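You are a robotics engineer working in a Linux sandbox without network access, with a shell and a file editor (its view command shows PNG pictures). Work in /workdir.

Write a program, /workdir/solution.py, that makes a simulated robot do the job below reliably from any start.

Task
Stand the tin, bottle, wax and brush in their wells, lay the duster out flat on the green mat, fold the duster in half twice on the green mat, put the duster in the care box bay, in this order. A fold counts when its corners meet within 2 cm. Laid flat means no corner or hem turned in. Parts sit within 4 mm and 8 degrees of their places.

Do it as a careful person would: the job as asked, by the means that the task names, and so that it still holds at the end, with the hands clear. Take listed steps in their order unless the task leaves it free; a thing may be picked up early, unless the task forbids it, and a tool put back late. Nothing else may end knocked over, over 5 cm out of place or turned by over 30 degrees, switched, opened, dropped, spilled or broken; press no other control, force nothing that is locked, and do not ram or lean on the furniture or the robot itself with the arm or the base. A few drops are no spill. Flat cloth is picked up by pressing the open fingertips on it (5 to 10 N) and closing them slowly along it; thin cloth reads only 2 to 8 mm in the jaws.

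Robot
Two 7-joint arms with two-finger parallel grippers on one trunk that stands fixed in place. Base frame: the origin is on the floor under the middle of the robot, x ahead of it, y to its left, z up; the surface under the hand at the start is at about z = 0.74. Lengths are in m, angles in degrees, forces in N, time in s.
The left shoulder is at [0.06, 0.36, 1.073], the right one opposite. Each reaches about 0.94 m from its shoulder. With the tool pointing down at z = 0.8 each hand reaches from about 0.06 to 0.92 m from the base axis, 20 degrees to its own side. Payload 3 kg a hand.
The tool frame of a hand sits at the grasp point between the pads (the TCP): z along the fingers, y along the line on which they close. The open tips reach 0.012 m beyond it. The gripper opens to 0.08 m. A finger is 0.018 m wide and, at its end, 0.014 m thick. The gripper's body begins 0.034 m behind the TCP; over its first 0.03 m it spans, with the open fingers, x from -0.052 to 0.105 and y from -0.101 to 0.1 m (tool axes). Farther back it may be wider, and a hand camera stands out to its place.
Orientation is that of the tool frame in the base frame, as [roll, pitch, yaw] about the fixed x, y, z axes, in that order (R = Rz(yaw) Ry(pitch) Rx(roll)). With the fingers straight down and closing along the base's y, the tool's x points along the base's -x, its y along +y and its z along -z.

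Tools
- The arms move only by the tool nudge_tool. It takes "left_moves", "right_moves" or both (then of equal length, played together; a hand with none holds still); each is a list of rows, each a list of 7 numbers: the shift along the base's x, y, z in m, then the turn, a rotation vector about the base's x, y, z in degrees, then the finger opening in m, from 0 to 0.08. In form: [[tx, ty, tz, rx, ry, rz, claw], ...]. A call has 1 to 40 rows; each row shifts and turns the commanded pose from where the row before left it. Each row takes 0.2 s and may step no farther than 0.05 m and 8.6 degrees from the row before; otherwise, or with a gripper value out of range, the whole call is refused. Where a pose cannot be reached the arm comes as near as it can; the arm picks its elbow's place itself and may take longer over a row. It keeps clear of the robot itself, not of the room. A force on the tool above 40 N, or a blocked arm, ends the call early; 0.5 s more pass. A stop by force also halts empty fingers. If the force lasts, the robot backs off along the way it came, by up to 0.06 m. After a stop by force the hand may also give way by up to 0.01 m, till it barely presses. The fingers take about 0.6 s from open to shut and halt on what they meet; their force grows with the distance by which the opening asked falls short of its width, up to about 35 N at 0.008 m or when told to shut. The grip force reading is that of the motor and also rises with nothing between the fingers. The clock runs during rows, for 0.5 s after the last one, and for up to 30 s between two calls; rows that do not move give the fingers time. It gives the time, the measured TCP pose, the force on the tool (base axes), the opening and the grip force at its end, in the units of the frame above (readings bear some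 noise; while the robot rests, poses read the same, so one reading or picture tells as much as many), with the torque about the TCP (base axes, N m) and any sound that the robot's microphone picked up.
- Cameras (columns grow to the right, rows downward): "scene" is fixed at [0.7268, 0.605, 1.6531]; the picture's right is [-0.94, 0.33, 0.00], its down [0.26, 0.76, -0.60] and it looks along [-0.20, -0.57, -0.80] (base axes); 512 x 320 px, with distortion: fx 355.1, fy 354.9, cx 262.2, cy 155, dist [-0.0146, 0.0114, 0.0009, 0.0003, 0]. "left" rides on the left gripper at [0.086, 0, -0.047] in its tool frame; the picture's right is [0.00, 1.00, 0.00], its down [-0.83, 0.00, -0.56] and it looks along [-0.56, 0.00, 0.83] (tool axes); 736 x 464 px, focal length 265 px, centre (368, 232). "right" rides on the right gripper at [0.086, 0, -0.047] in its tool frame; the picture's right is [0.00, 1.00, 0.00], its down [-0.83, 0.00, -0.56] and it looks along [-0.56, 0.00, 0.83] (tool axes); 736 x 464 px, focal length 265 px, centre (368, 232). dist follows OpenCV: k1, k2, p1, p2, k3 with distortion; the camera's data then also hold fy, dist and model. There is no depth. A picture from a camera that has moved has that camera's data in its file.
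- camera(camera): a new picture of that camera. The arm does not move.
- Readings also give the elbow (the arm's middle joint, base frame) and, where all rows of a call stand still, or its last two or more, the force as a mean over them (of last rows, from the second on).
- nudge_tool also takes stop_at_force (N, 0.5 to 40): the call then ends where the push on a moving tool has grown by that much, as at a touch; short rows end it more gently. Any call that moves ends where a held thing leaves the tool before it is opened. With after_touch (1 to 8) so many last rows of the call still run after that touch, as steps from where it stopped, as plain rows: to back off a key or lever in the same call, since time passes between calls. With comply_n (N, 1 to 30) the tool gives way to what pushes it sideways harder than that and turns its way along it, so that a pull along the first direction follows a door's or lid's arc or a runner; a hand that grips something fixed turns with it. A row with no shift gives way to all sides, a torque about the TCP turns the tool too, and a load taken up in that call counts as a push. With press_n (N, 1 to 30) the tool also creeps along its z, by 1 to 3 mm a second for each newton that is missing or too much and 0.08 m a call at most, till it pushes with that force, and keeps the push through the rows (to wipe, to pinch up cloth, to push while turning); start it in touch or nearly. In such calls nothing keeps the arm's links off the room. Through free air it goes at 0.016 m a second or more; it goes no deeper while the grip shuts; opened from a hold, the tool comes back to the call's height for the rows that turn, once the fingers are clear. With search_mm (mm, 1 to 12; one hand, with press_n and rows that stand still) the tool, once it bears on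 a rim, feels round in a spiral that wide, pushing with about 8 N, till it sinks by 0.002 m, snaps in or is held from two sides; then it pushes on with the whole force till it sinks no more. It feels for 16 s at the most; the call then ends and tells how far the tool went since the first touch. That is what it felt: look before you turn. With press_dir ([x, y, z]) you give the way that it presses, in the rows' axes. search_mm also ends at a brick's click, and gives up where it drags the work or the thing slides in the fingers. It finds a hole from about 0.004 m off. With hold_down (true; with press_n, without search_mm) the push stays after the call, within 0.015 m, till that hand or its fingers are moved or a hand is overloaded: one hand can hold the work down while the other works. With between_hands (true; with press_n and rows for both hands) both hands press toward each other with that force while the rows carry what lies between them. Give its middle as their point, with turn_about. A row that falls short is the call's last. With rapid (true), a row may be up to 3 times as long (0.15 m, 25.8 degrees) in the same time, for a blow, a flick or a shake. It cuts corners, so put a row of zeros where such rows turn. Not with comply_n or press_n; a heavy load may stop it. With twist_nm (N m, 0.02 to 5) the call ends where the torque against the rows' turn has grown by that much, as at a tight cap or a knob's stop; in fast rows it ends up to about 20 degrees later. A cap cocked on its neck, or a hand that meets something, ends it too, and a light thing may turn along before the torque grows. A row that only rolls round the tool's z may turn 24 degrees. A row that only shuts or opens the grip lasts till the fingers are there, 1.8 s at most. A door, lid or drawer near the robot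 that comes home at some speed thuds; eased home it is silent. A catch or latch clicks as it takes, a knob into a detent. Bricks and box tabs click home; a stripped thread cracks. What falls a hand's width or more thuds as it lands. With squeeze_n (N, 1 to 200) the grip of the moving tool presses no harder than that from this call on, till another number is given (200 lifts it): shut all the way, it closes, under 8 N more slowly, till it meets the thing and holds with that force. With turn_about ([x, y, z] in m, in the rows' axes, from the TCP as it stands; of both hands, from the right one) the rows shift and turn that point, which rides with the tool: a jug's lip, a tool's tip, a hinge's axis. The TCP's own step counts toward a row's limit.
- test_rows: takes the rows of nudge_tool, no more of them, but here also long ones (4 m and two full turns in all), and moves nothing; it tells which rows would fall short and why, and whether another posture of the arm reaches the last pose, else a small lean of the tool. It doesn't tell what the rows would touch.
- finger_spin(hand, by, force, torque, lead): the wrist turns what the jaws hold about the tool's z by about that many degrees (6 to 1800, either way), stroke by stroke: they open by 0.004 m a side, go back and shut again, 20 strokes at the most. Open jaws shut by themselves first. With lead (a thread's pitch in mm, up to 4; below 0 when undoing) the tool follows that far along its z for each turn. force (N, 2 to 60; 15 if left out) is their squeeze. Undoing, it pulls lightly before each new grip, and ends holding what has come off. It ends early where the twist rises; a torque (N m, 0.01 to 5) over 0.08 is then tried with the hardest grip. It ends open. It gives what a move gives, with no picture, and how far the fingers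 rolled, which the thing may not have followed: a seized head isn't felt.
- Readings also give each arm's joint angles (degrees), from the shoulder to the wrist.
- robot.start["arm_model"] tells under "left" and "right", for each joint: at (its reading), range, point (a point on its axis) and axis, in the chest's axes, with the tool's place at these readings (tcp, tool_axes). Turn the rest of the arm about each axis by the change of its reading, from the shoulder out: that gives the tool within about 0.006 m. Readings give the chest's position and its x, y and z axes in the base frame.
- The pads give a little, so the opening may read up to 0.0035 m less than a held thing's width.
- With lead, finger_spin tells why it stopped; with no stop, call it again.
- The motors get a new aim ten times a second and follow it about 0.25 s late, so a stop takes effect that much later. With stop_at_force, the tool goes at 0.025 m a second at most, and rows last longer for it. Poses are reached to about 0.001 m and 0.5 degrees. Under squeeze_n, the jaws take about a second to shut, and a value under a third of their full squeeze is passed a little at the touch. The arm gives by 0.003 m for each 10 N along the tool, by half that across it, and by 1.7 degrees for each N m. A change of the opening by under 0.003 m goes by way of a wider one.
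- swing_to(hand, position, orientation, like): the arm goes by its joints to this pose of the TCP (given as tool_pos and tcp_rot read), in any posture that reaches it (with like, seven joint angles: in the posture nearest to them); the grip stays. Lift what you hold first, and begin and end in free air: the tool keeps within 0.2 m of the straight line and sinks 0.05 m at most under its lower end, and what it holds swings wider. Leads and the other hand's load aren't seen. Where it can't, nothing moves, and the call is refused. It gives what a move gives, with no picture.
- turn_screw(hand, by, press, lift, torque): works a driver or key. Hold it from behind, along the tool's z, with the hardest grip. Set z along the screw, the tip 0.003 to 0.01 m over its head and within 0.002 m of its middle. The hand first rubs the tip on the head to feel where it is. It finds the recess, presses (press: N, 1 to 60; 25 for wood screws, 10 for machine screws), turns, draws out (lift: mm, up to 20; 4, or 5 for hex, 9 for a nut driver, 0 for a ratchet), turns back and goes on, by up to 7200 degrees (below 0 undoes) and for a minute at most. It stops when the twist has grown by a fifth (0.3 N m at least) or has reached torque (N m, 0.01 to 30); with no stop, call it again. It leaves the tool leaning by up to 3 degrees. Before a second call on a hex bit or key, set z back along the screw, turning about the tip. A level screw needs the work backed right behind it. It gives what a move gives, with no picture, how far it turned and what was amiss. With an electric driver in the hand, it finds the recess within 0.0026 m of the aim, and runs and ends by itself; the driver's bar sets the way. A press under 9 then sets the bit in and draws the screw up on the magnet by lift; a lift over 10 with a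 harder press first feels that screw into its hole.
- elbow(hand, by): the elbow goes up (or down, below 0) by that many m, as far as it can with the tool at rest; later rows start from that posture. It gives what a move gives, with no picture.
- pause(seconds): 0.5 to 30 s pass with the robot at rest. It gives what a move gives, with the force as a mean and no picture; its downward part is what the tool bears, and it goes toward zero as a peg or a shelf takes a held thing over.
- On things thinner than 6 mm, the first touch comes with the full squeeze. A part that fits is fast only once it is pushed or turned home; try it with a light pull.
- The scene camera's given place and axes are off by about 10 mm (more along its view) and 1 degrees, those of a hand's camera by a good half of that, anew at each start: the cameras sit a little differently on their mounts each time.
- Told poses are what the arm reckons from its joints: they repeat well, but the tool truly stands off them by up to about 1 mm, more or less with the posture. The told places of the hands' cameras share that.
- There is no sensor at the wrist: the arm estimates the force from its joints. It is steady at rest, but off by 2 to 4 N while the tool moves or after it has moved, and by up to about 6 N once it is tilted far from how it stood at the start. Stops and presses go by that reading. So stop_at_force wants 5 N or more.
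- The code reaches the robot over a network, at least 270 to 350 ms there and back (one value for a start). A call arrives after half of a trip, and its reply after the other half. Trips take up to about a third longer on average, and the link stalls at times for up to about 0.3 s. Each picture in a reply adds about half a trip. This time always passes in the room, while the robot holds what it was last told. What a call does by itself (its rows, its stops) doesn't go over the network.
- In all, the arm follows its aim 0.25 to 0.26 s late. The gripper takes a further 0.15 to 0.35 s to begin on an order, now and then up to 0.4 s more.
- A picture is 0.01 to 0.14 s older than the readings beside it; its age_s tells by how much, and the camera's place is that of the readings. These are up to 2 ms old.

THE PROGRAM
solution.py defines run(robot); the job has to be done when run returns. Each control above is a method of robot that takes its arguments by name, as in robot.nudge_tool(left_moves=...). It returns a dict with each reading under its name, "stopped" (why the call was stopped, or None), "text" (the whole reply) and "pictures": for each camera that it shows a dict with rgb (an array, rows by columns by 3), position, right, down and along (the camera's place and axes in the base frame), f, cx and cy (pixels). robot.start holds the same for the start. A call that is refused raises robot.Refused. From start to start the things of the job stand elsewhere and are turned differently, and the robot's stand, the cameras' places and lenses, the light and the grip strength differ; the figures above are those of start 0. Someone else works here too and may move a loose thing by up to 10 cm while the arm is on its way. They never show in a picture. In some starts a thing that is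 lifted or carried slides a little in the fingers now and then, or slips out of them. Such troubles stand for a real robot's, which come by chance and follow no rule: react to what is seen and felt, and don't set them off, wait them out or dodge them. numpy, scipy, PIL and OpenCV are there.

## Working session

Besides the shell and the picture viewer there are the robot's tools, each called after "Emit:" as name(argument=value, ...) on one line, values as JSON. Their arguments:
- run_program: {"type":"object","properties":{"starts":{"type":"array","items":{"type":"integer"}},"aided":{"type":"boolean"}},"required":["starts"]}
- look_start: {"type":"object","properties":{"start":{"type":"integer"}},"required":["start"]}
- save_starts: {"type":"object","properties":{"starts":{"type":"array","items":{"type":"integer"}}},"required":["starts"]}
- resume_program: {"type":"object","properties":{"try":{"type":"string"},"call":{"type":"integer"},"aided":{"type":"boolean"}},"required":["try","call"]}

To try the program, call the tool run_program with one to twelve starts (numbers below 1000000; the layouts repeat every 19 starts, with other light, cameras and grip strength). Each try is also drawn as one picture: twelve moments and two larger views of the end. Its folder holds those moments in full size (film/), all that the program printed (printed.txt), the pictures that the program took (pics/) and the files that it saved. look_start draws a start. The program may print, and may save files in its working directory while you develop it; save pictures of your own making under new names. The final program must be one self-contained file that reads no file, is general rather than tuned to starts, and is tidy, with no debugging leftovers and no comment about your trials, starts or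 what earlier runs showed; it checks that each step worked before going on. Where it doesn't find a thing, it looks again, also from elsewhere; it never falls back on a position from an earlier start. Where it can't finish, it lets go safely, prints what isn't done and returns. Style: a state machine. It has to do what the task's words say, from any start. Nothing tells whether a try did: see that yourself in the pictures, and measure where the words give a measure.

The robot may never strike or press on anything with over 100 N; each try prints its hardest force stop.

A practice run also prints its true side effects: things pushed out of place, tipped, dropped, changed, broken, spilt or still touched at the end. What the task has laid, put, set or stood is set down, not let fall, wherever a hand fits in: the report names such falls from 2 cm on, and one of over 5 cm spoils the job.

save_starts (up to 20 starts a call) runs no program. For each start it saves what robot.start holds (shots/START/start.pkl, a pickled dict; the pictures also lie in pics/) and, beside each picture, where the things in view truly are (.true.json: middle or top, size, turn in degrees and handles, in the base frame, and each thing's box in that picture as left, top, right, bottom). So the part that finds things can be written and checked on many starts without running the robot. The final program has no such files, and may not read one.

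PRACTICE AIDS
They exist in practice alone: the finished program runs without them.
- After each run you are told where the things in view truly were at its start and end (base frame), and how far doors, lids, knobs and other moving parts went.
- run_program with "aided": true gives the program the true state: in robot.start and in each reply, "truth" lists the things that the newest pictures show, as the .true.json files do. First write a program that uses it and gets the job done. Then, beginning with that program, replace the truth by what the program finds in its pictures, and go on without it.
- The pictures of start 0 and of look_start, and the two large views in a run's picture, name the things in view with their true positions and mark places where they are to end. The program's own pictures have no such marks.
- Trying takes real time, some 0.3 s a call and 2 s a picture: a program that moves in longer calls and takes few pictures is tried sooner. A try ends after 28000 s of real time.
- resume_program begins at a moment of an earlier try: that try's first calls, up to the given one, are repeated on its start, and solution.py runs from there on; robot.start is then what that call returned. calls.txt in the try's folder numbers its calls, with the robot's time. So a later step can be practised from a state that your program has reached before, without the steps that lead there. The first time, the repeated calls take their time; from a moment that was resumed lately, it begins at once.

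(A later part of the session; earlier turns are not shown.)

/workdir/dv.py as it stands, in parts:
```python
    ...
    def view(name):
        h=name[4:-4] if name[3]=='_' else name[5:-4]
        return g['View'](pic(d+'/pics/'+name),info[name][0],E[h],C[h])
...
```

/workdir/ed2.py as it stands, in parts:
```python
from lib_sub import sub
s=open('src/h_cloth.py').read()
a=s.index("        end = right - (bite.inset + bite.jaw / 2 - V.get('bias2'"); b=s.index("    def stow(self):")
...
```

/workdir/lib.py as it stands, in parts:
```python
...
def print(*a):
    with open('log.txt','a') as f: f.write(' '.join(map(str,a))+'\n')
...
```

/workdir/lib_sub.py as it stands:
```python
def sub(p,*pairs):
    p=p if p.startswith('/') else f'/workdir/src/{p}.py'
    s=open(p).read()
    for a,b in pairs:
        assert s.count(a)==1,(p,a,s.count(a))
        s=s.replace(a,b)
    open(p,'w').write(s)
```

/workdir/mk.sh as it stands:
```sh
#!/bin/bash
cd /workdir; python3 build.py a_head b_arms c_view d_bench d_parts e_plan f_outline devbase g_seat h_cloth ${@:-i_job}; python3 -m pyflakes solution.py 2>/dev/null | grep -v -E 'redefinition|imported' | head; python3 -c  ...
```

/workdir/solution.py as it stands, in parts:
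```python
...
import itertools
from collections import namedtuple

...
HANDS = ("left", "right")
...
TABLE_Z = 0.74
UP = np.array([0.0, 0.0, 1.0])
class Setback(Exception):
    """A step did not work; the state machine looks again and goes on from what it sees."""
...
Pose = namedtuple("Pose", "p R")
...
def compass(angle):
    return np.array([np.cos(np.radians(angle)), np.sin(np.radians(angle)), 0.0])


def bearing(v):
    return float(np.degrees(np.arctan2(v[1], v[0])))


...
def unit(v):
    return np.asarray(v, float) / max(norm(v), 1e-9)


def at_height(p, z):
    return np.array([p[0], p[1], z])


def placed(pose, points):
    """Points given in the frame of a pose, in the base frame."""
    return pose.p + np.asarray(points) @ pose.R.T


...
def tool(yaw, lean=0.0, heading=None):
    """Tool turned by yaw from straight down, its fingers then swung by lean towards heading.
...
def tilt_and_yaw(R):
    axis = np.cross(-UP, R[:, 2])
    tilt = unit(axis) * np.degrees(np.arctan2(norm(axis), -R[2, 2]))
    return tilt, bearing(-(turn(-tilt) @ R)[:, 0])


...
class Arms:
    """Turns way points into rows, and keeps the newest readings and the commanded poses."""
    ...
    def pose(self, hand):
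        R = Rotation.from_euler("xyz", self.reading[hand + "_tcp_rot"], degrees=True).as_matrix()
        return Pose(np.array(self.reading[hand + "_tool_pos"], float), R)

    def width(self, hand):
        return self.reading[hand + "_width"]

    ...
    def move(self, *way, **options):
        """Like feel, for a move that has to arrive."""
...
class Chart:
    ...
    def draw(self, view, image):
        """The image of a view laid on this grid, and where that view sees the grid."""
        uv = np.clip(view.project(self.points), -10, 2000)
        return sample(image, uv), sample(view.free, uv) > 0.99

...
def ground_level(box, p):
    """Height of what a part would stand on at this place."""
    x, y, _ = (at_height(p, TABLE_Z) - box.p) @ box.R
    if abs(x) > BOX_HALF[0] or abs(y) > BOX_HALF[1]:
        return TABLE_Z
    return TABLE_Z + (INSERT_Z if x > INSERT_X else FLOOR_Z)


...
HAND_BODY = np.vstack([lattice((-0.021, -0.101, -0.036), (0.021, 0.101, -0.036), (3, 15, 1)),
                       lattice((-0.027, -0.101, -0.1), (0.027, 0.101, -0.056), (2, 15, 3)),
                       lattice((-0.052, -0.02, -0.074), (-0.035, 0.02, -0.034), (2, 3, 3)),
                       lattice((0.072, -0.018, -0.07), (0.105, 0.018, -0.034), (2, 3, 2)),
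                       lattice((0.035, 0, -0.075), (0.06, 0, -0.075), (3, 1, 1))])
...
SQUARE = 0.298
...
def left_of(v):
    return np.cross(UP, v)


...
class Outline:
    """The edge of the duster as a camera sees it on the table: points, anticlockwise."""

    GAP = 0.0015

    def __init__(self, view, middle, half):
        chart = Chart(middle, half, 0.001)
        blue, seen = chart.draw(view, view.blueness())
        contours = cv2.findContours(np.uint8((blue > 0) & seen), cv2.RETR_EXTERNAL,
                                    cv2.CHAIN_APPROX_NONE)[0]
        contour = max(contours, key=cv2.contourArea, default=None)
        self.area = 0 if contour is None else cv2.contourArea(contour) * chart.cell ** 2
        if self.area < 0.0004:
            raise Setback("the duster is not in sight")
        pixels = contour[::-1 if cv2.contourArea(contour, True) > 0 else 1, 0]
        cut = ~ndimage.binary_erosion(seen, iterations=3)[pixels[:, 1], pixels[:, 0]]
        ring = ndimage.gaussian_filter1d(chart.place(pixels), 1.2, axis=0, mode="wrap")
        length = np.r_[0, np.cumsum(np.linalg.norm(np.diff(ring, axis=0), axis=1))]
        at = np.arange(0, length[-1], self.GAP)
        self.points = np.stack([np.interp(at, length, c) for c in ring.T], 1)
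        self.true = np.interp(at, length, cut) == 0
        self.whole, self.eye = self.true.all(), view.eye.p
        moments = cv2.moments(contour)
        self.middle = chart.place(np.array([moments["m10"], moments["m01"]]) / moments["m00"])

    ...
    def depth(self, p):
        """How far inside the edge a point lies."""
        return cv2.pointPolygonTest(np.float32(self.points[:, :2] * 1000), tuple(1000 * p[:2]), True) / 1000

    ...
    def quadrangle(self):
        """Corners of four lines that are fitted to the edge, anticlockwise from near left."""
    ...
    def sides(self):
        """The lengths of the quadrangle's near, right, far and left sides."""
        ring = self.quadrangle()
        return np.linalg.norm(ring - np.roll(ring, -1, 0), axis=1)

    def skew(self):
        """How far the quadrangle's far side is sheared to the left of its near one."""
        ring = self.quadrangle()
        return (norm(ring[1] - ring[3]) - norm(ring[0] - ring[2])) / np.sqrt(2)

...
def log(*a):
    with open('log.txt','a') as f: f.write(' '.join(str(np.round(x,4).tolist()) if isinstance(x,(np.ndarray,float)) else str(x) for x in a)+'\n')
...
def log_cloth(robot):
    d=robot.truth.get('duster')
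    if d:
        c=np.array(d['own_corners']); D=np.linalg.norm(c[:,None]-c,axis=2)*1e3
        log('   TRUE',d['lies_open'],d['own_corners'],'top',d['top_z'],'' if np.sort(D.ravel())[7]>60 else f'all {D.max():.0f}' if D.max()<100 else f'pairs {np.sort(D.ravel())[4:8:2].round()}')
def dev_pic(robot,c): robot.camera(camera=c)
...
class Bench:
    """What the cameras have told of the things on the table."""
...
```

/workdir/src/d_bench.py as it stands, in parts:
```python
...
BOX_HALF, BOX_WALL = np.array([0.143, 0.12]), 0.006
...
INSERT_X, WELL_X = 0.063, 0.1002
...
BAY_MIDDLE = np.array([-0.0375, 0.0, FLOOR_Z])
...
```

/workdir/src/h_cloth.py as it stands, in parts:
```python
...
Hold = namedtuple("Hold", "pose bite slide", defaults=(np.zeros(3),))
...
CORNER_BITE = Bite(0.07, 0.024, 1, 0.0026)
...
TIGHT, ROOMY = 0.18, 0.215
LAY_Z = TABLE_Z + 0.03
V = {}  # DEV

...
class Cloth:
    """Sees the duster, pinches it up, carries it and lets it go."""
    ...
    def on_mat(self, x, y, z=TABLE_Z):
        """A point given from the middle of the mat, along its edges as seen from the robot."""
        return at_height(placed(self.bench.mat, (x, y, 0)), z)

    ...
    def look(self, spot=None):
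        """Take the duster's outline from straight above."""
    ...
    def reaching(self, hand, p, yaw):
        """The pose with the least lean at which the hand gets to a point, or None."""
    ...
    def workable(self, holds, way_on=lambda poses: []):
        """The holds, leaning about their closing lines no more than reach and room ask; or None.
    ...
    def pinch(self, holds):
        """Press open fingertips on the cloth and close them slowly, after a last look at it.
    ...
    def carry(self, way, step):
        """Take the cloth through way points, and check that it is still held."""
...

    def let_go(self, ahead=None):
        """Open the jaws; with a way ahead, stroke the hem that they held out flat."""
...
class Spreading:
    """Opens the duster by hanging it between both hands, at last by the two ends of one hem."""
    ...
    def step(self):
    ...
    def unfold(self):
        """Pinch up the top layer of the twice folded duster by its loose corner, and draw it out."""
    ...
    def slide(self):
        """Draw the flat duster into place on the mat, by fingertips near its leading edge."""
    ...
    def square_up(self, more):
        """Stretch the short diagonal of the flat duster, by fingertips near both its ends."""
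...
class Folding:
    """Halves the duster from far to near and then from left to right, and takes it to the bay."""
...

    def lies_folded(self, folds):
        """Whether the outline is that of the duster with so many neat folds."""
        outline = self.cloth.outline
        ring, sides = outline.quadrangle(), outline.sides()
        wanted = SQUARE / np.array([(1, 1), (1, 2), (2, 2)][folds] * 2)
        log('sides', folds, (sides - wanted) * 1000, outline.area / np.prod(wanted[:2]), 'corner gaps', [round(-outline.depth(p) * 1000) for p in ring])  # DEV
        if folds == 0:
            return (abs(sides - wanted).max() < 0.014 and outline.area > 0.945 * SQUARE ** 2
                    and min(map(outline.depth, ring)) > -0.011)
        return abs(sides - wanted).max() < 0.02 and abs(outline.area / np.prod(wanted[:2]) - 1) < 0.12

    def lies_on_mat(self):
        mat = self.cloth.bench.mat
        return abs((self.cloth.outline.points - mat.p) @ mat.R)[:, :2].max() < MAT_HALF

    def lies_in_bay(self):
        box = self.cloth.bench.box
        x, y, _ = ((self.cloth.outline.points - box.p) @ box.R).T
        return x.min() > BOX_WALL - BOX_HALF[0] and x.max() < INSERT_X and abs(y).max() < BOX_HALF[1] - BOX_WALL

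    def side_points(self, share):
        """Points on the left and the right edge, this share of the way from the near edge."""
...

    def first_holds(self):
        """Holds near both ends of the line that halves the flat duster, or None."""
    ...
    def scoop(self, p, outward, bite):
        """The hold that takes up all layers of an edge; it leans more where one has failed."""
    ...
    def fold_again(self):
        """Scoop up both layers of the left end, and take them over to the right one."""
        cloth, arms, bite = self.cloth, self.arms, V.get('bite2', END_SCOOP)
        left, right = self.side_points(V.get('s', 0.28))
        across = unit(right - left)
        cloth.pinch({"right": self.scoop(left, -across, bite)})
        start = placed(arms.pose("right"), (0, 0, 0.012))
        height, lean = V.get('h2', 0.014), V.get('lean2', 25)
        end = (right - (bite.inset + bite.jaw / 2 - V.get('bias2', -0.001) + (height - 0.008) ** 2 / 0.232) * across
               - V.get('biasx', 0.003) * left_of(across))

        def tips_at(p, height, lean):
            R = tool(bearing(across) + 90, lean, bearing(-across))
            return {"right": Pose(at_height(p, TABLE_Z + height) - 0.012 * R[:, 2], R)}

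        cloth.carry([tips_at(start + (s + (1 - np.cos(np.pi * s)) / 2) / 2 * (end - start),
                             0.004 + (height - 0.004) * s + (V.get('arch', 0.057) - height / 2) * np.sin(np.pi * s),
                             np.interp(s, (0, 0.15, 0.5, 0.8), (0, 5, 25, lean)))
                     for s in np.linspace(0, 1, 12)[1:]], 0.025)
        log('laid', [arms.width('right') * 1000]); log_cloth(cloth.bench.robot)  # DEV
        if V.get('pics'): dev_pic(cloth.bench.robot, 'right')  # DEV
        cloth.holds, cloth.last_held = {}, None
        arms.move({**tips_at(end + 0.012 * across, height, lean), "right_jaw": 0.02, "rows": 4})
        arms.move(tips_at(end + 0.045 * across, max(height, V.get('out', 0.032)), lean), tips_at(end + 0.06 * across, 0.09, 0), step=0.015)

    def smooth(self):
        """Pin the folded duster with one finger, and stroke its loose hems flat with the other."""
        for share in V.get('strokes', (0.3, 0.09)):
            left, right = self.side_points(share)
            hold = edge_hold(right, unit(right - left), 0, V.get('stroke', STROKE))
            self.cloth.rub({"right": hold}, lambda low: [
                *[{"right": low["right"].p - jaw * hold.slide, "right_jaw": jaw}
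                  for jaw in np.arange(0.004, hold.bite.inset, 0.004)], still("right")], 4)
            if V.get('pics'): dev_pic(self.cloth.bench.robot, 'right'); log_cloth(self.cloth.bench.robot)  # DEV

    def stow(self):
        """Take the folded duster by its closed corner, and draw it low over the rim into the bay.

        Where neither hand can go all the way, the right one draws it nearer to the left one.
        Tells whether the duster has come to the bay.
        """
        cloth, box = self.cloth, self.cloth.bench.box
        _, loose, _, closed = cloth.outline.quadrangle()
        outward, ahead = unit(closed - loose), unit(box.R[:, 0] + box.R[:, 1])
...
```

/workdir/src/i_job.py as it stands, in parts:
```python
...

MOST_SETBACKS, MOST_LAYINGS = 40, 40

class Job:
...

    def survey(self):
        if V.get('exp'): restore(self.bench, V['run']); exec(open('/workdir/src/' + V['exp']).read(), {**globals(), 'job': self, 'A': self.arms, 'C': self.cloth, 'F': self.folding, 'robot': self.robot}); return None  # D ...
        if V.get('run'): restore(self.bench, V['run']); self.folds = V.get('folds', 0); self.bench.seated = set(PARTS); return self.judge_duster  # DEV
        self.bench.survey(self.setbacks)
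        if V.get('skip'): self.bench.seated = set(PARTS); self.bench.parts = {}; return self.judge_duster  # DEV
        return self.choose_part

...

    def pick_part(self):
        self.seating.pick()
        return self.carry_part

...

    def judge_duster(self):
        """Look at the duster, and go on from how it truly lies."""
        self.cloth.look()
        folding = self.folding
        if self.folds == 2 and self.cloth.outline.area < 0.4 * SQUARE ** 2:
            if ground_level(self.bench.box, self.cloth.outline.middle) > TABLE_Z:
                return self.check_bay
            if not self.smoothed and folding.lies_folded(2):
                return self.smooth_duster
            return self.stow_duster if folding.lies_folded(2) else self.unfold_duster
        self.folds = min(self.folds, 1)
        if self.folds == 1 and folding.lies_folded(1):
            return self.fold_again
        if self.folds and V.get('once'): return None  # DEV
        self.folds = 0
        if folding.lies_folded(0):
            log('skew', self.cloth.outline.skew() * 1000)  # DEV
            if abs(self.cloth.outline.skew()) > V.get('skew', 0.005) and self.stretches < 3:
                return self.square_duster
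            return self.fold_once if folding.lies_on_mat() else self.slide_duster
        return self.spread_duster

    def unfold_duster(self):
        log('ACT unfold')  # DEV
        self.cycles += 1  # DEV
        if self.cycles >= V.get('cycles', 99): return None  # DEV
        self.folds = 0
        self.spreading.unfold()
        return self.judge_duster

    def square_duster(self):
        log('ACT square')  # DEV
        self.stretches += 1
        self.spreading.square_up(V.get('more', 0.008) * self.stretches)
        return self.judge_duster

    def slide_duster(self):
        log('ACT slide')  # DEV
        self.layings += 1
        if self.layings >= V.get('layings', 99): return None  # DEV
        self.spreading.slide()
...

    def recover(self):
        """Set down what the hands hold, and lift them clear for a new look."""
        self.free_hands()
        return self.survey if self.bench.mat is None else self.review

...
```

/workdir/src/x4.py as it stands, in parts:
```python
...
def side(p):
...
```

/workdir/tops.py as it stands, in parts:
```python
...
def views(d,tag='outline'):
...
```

View /workdir/v/m.png

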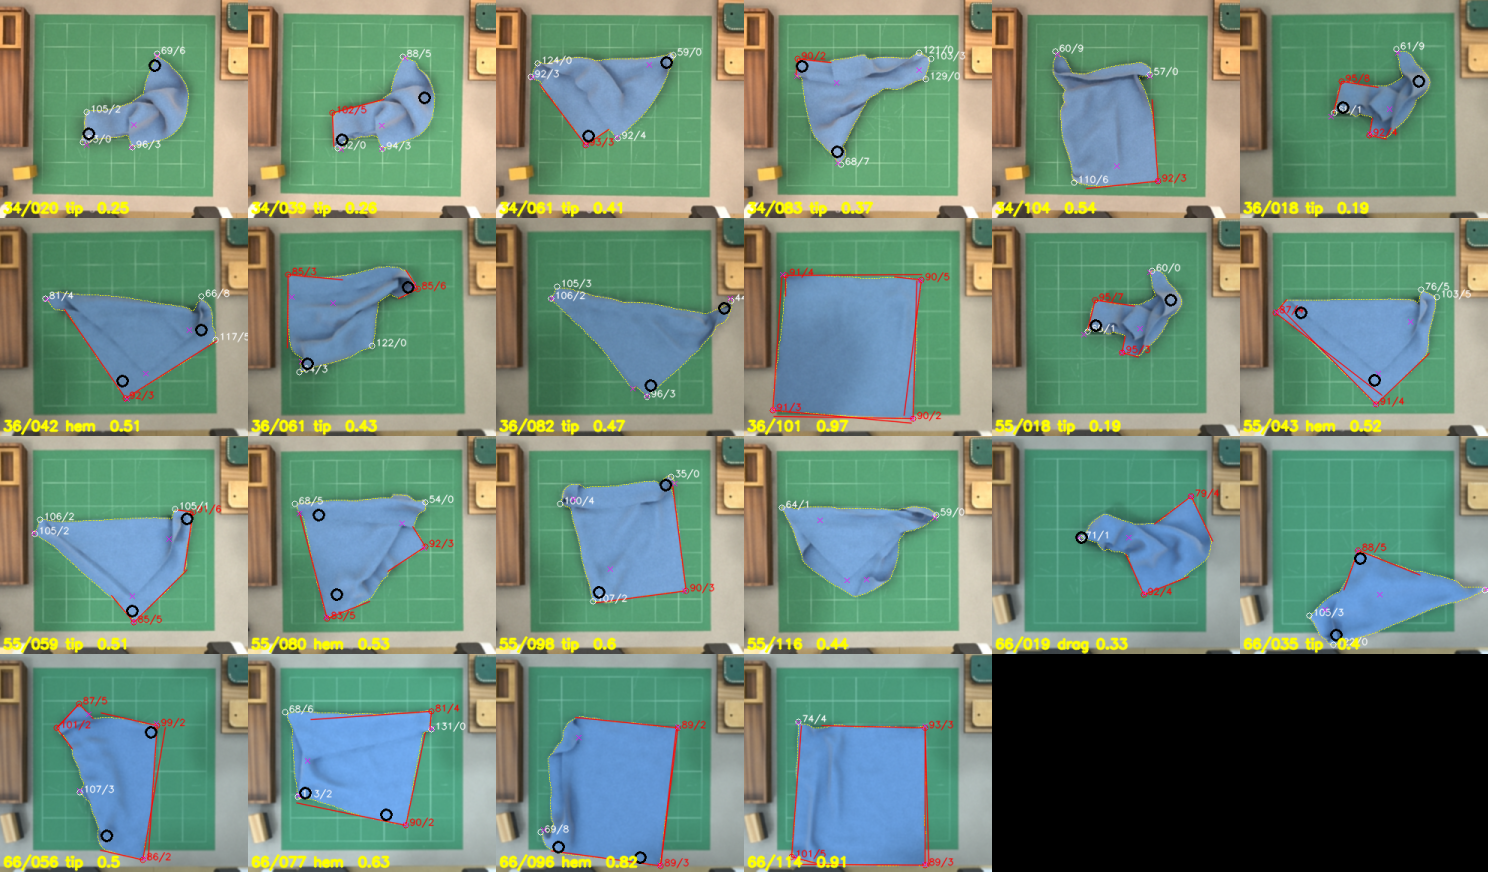

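```bash
cd /workdir; cat > ed4.py <<'EOF'
from lib_sub import sub
s=open('src/h_cloth.py').read()
a=s.index("    def lies_folded(self, folds):"); b=s.index("    def lies_on_mat(self):")
s=s[:a]+'''    def lies_folded(self, folds, neatly=False):
        """Whether the outline is that of the duster with so many folds.

        Corners that miss each other make the near or the right side too long, or leave a gap
        at a corner of the quadrangle; a corner that is turned in shortens a side.
        """
        outline = self.cloth.outline
        wanted = SQUARE / np.array([(1, 1), (1, 2), (2, 2)][folds] * 2)
        excess, fill = outline.sides() - wanted, outline.area / np.prod(wanted[:2])
        gap = -min(map(outline.depth, outline.quadrangle()))
        log('sides', folds, excess * 1000, fill, 'corner gaps', [round(-outline.depth(p) * 1000) for p in outline.quadrangle()], 'rumples', round(outline.rumples * 1e6))  # DEV
        if folds == 0:
            return abs(excess).max() < 0.014 and fill > 0.945 and gap < 0.011
        if neatly and folds == 1:
            return excess.max() < 0.0055 and excess[1::2].min() > -0.006 and excess.min() > -0.014 and gap < 0.011
        if neatly and (excess[:2].max() > 0.0095 or outline.rumples > RUMPLED):
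            return False
        return excess.max() < 0.02 and excess.min() > -0.026 and abs(fill - 1) < 0.14

'''+s[b:]
a=s.index("        left, right = self.side_points(V.get('s', 0.28))"); b=s.index("    def smooth(self):")
s=s[:a]+'''        left, right = self.side_points(V.get('s', 0.35))
        across = unit(right - left)
        cloth.pinch({"right": self.scoop(left, -across, bite)})
        start = placed(arms.pose("right"), (0, 0, 0.012))
        end = right - (bite.inset + bite.jaw / 2 + V.get('short2', 0.0)) * across - V.get('biasx', 0.003) * left_of(across)

        def tips_at(p, height, lean):
            R = tool(bearing(across) + 90, lean, bearing(-across))
            return {"right": Pose(at_height(p, TABLE_Z + height) - 0.012 * R[:, 2], R)}

        cloth.carry([tips_at(start + (s + (1 - np.cos(np.pi * s)) / 2) / 2 * (end - start),
                             0.004 + 0.01 * s + V.get('arch', 0.05) * np.sin(np.pi * s), np.interp(s, (0, 0.15, 0.5), (0, 5, 25)))
                     for s in np.linspace(0, 1, 12)[1:]], 0.025)
        log('laid', [arms.width('right') * 1000]); log_cloth(cloth.bench.robot)  # DEV
        cloth.holds, cloth.last_held = {}, None
        arms.move({**tips_at(end + 0.012 * across, 0.014, 25), "right_jaw": 0.02, "rows": 4})
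        arms.move(tips_at(end + 0.045 * across, 0.032, 25), tips_at(end + 0.06 * across, 0.09, 0), step=0.015)

'''+s[b:]
a=s.index("    def stow(self):")
s=s[:a]+'''    def corner_hold(self):
        """The hold on the closed corner of the twice folded duster, and the way out from it."""
        _, loose, _, closed = self.cloth.outline.quadrangle()
        outward = unit(closed - loose)
        return Hold(Pose(closed - CORNER_BITE.inset * outward, tool(bearing(outward))), CORNER_BITE), outward

    def draw_left(self):
        """Draw the folded duster towards the box by its closed corner: this pulls its layers straight."""
        cloth, (hold, outward) = self.cloth, self.corner_hold()
        holds = cloth.workable({"right": hold}) or cloth.workable({"left": hold})
        if not holds:
            raise Setback("the folded duster is out of reach")
        cloth.pinch(holds)
        (hand,), end = holds, cloth.on_mat(np.clip(0.68 - cloth.bench.mat.p[0], -0.005, 0.03), 0.125, LAY_Z)
        cloth.carry([{hand: (at_height(hold.pose.p + 0.03 * outward, STOW_Z), bearing(outward))},
                     {hand: (at_height(end - 0.06 * compass(45), STOW_Z), 45)}, {hand: (end, 45)}], 0.025)
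        cloth.let_go()

    def stow(self):
        """Take the folded duster by its closed corner, and draw it low over the rim into the bay.

        Tells whether there was a hand that could go all the way.
        """
        cloth, box, (hold, outward) = self.cloth, self.cloth.bench.box, self.corner_hold()
        ahead = unit(box.R[:, 0] + box.R[:, 1])
        end, yaw = placed(box, BAY_MIDDLE + [0.002, -0.006, 0.02]) + 0.071 * ahead, bearing(ahead) - 15
        for hand in HANDS:
            holds = cloth.workable({hand: hold})
            ends = [cloth.reaching(hand, end + lift * UP, yaw) for lift in np.arange(0, 0.03, 0.005)]
            ends = [pose for pose in ends if pose and placed(pose, HAND_BODY)[:, 2].min() > TABLE_Z + 0.03]
            if holds and ends:
                break
        else:
            return False
        cloth.pinch(holds)
        way = [at_height(p, STOW_Z) for p in (hold.pose.p + 0.03 * outward, end - 0.19 * ahead, end - 0.1 * ahead)]
        way.append(at_height(end - 0.04 * ahead, STOW_Z - 0.01))
        cloth.carry([{hand: (p, yaw)} for p in way] + [{hand: ends[0]}], 0.025)
        log('laid', [self.arms.width(hand) * 1000], hand, bool(ends), tilt_and_yaw(self.arms.aim[hand].R)[0]); log_cloth(cloth.bench.robot)  # DEV
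        cloth.let_go()
        return True
'''
open('src/h_cloth.py','w').write(s)
sub('h_cloth',
("LAY_Z = TABLE_Z + 0.03\n","LAY_Z, STOW_Z = TABLE_Z + 0.03, TABLE_Z + 0.07\nRUMPLED = 0.0005\n"),
("return x.min() > BOX_WALL - BOX_HALF[0] and x.max() < INSERT_X and abs(y).max() < BOX_HALF[1] - BOX_WALL",
 "return x.min() > 0.002 - BOX_HALF[0] and x.max() < INSERT_X and abs(y).max() < BOX_HALF[1] - 0.002"),
("V.get('strokes', (0.3, 0.09))","V.get('strokes', (0.33, 0.2, 0.08))"),
("            if V.get('pics'): dev_pic(self.cloth.bench.robot, 'right'); log_cloth(self.cloth.bench.robot)  # DEV\n",""))
sub('f_outline',
("""    \"\"\"The edge of the duster as a camera sees it on the table: points, anticlockwise.\"\"\"
""","""    \"\"\"The edge of the duster as a camera sees it on the table: points, anticlockwise.

    `rumples` is the area well inside the edge over which the shading changes sharply.
    \"\"\"
"""),
("""        moments = cv2.moments(contour)
""","""        inside = cv2.drawContours(np.zeros(blue.shape, np.uint8), [contour], 0, 1, cv2.FILLED)
        shade = cv2.GaussianBlur(chart.draw(view, np.log(view.image.sum(2) + 12))[0], (0, 0), 1.5)
        slopes = np.hypot(*np.gradient(shade))[cv2.distanceTransform(inside, cv2.DIST_L2, 3) > 22]
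        self.rumples = (slopes > 0.02).sum() * chart.cell ** 2
        moments = cv2.moments(contour)
"""))
s=open('src/i_job.py').read()
a=s.index("    def judge_duster(self):"); b=s.index("    def recover(self):")
s=s[:a]+'''    def judge_duster(self):
        """Look at the duster, and go on from how it truly lies."""
        self.cloth.look()
        outline, folding = self.cloth.outline, self.folding
        if self.folds == 2 and outline.area < 0.4 * SQUARE ** 2:
            return self.check_bay if ground_level(self.bench.box, outline.middle) > TABLE_Z else self.judge_folds
        self.folds = min(self.folds, 1)
        if self.folds == 1 and folding.lies_folded(1, neatly=self.tries["fold once"] <= FUSSY_FOLDS):
            return self.fold_again
        if self.folds and V.get('once'): return None  # DEV
        self.folds = 0
        if not folding.lies_folded(0):
            return self.spread_duster
        log('skew', outline.skew() * 1000)  # DEV
        if abs(outline.skew()) > 0.005 and self.since["square"] < 3:
            return self.square_duster
        return self.fold_once if folding.lies_on_mat() else self.slide_duster

    def judge_folds(self):
        """Tidy the twice folded duster, and begin anew if its corners do not meet even then."""
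        folding, since = self.folding, self.since
        if not folding.lies_folded(2):
            return self.unfold_duster
        if not since["draw"] and (self.cloth.outline.rumples > RUMPLED or not folding.lies_on_mat()):
            return self.draw_duster
        if not since["smooth"]:
            return self.smooth_duster
        neatly = not since["stow"] and self.tries["fold again"] <= FUSSY_FOLDS / 2
        return self.stow_duster if folding.lies_folded(2, neatly) else self.unfold_duster

    def count(self, step, anew=False):
        """Note a try of a step; one that lays the duster anew forgets how it was tidied."""
        if step in ('square', 'slide', 'unfold', 'smooth', 'draw', 'stow', 'fold once', 'fold again'): log('ACT', {'fold once': 'fold1', 'fold again': 'fold2'}.get(step, step))  # DEV
        if anew:
            self.since.clear()
        self.tries[step] += 1
        self.since[step] += 1
        if self.tries[step] > MOST_TRIES:
            raise GiveUp(f"too many tries to {step}")

    def spread_duster(self):
        if self.tries['spread'] >= V.get('layings', 99): return None  # DEV
        self.count("spread", anew=True)
        self.spreading.step()
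        return self.judge_duster

    def square_duster(self):
        self.count("square")
        self.spreading.square_up(0.007 * self.since["square"])
        return self.judge_duster

    def slide_duster(self):
        self.count("slide")
        self.spreading.slide()
        return self.judge_duster

    def fold_once(self):
        holds = self.folding.first_holds()
        if holds is None:
            return self.spread_duster
        self.count("fold once")
        self.folding.fold_once(holds)
        self.folds = 1
        return self.judge_duster

    def fold_again(self):
        self.count("fold again", anew=True)
        self.folding.fold_again()
        self.folds = 2
        return self.judge_duster

    def draw_duster(self):
        self.count("draw")
        self.folding.draw_left()
        return self.judge_duster

    def smooth_duster(self):
        self.count("smooth")
        self.folding.smooth()
        return self.review

    def unfold_duster(self):
        self.count("unfold")
        if self.tries['unfold'] >= V.get('cycles', 99): return None  # DEV
        self.folds = 0
        self.spreading.unfold()
        return self.judge_duster

    def stow_duster(self):
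        self.count("stow")
        if V.get('nostow'): return None  # DEV
        return self.check_bay if self.folding.stow() else self.draw_duster

    def check_bay(self):
        self.cloth.look(placed(self.bench.box, BAY_MIDDLE - [0.04, 0, 0]))
        log('in bay', self.folding.lies_in_bay(), (self.cloth.outline.middle - placed(self.bench.box, BAY_MIDDLE)) * 1000)  # DEV
        if not (self.folding.lies_folded(2) and self.folding.lies_in_bay()):
            return self.unfold_duster
        self.stowed = True
        return self.review

'''+s[b:]
a=s.index("MOST_SETBACKS, MOST_LAYINGS"); b=s.index("    def survey(self):")
s=s[:a]+'''MOST_SETBACKS, MOST_TRIES, FUSSY_FOLDS = 40, 40, 6
# Besides a step's own setbacks, an odd picture can leave the geometry without an answer.
TROUBLES = (Setback, ValueError, LookupError, StopIteration, cv2.error)


class GiveUp(Exception):
    """A step has been tried as often as makes sense."""


class Job:
    """The state machine: each state does one step, and gives the state that comes next."""

    def __init__(self, robot):
        self.robot, self.arms = robot, Arms(robot)
        self.bench = Bench(robot, self.arms)
        self.cloth = Cloth(self.bench)
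        self.spreading, self.folding = Spreading(self.cloth), Folding(self.cloth)
        self.seating = None
        self.folds, self.stowed, self.setbacks = 0, False, 0
        self.tries, self.since = Counter(), Counter()

    def run(self):
        state = self.survey
        while state:
            if time.time() - self.robot.t0 > V.get('real', 1e9) and state == self.spread_duster: return  # DEV
            try:
                state = state()
            except GiveUp as reason:
                print(f"Giving up: {reason}")
                state = self.give_up
            except (*TROUBLES, self.robot.Refused) as trouble:
                print(f"Setback: {trouble}")
                log('SETBACK', trouble, '' if isinstance(trouble, Setback) else __import__('traceback').format_exc())  # DEV
                self.setbacks += 1
                if self.setbacks >= V.get('setbacks', 99): return  # DEV
                state = self.recover if self.setbacks < MOST_SETBACKS else self.give_up
                if self.setbacks > MOST_SETBACKS + 2:
                    state = self.report

'''+s[b:]
open('src/i_job.py','w').write(s)
sub('i_job',("""    def pick_part(self):
""","""    def pick_part(self):
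        self.count("pick up a part")
"""))
sub('a_head',("from collections import namedtuple","from collections import Counter, namedtuple"))
EOF
python3 ed4.py; ./mk.sh; echo "{'all':dict(setbacks=14,real=1900,cycles=3)}" > variants.txt; grep -n "BOX_WALL\|BAY_MIDDLE =\|INSERT_X" src/d_bench.py | head -4; python3 - <<'EOF'
import solution as S, numpy as np, pickle
from tops import views
for d in ('runs/051_start46','runs/051_start27'):
    for name,v,t,act,mat in list(views(d))[-3:]:
        o=S.Outline(v,mat.p-[0.1,0,-0.003],0.42); print(d,name,round(o.rumples*1e6))
EOF
```

```text
12:BOX_HALF, BOX_WALL = np.array([0.143, 0.12]), 0.006
14:INSERT_X, WELL_X = 0.063, 0.1002
16:BAY_MIDDLE = np.array([-0.0375, 0.0, FLOOR_Z])
22:                      lines(((INSERT_X, -0.105, INSERT_Z), (INSERT_X, 0.105, INSERT_Z))))
runs/051_start46 139_right.png 87
runs/051_start46 151_right.png 2669
runs/051_start46 164_left.png 453
runs/051_start27 119_right.png 0
runs/051_start27 131_right.png 173
runs/051_start27 144_left.png 0
```

```bash
cd /workdir; cat variants.txt; python3 -c "import solution"; ls runs | tail -2
```

```text
{'all':dict(setbacks=14,real=1900,cycles=3)}
053_start49
054_start49
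```

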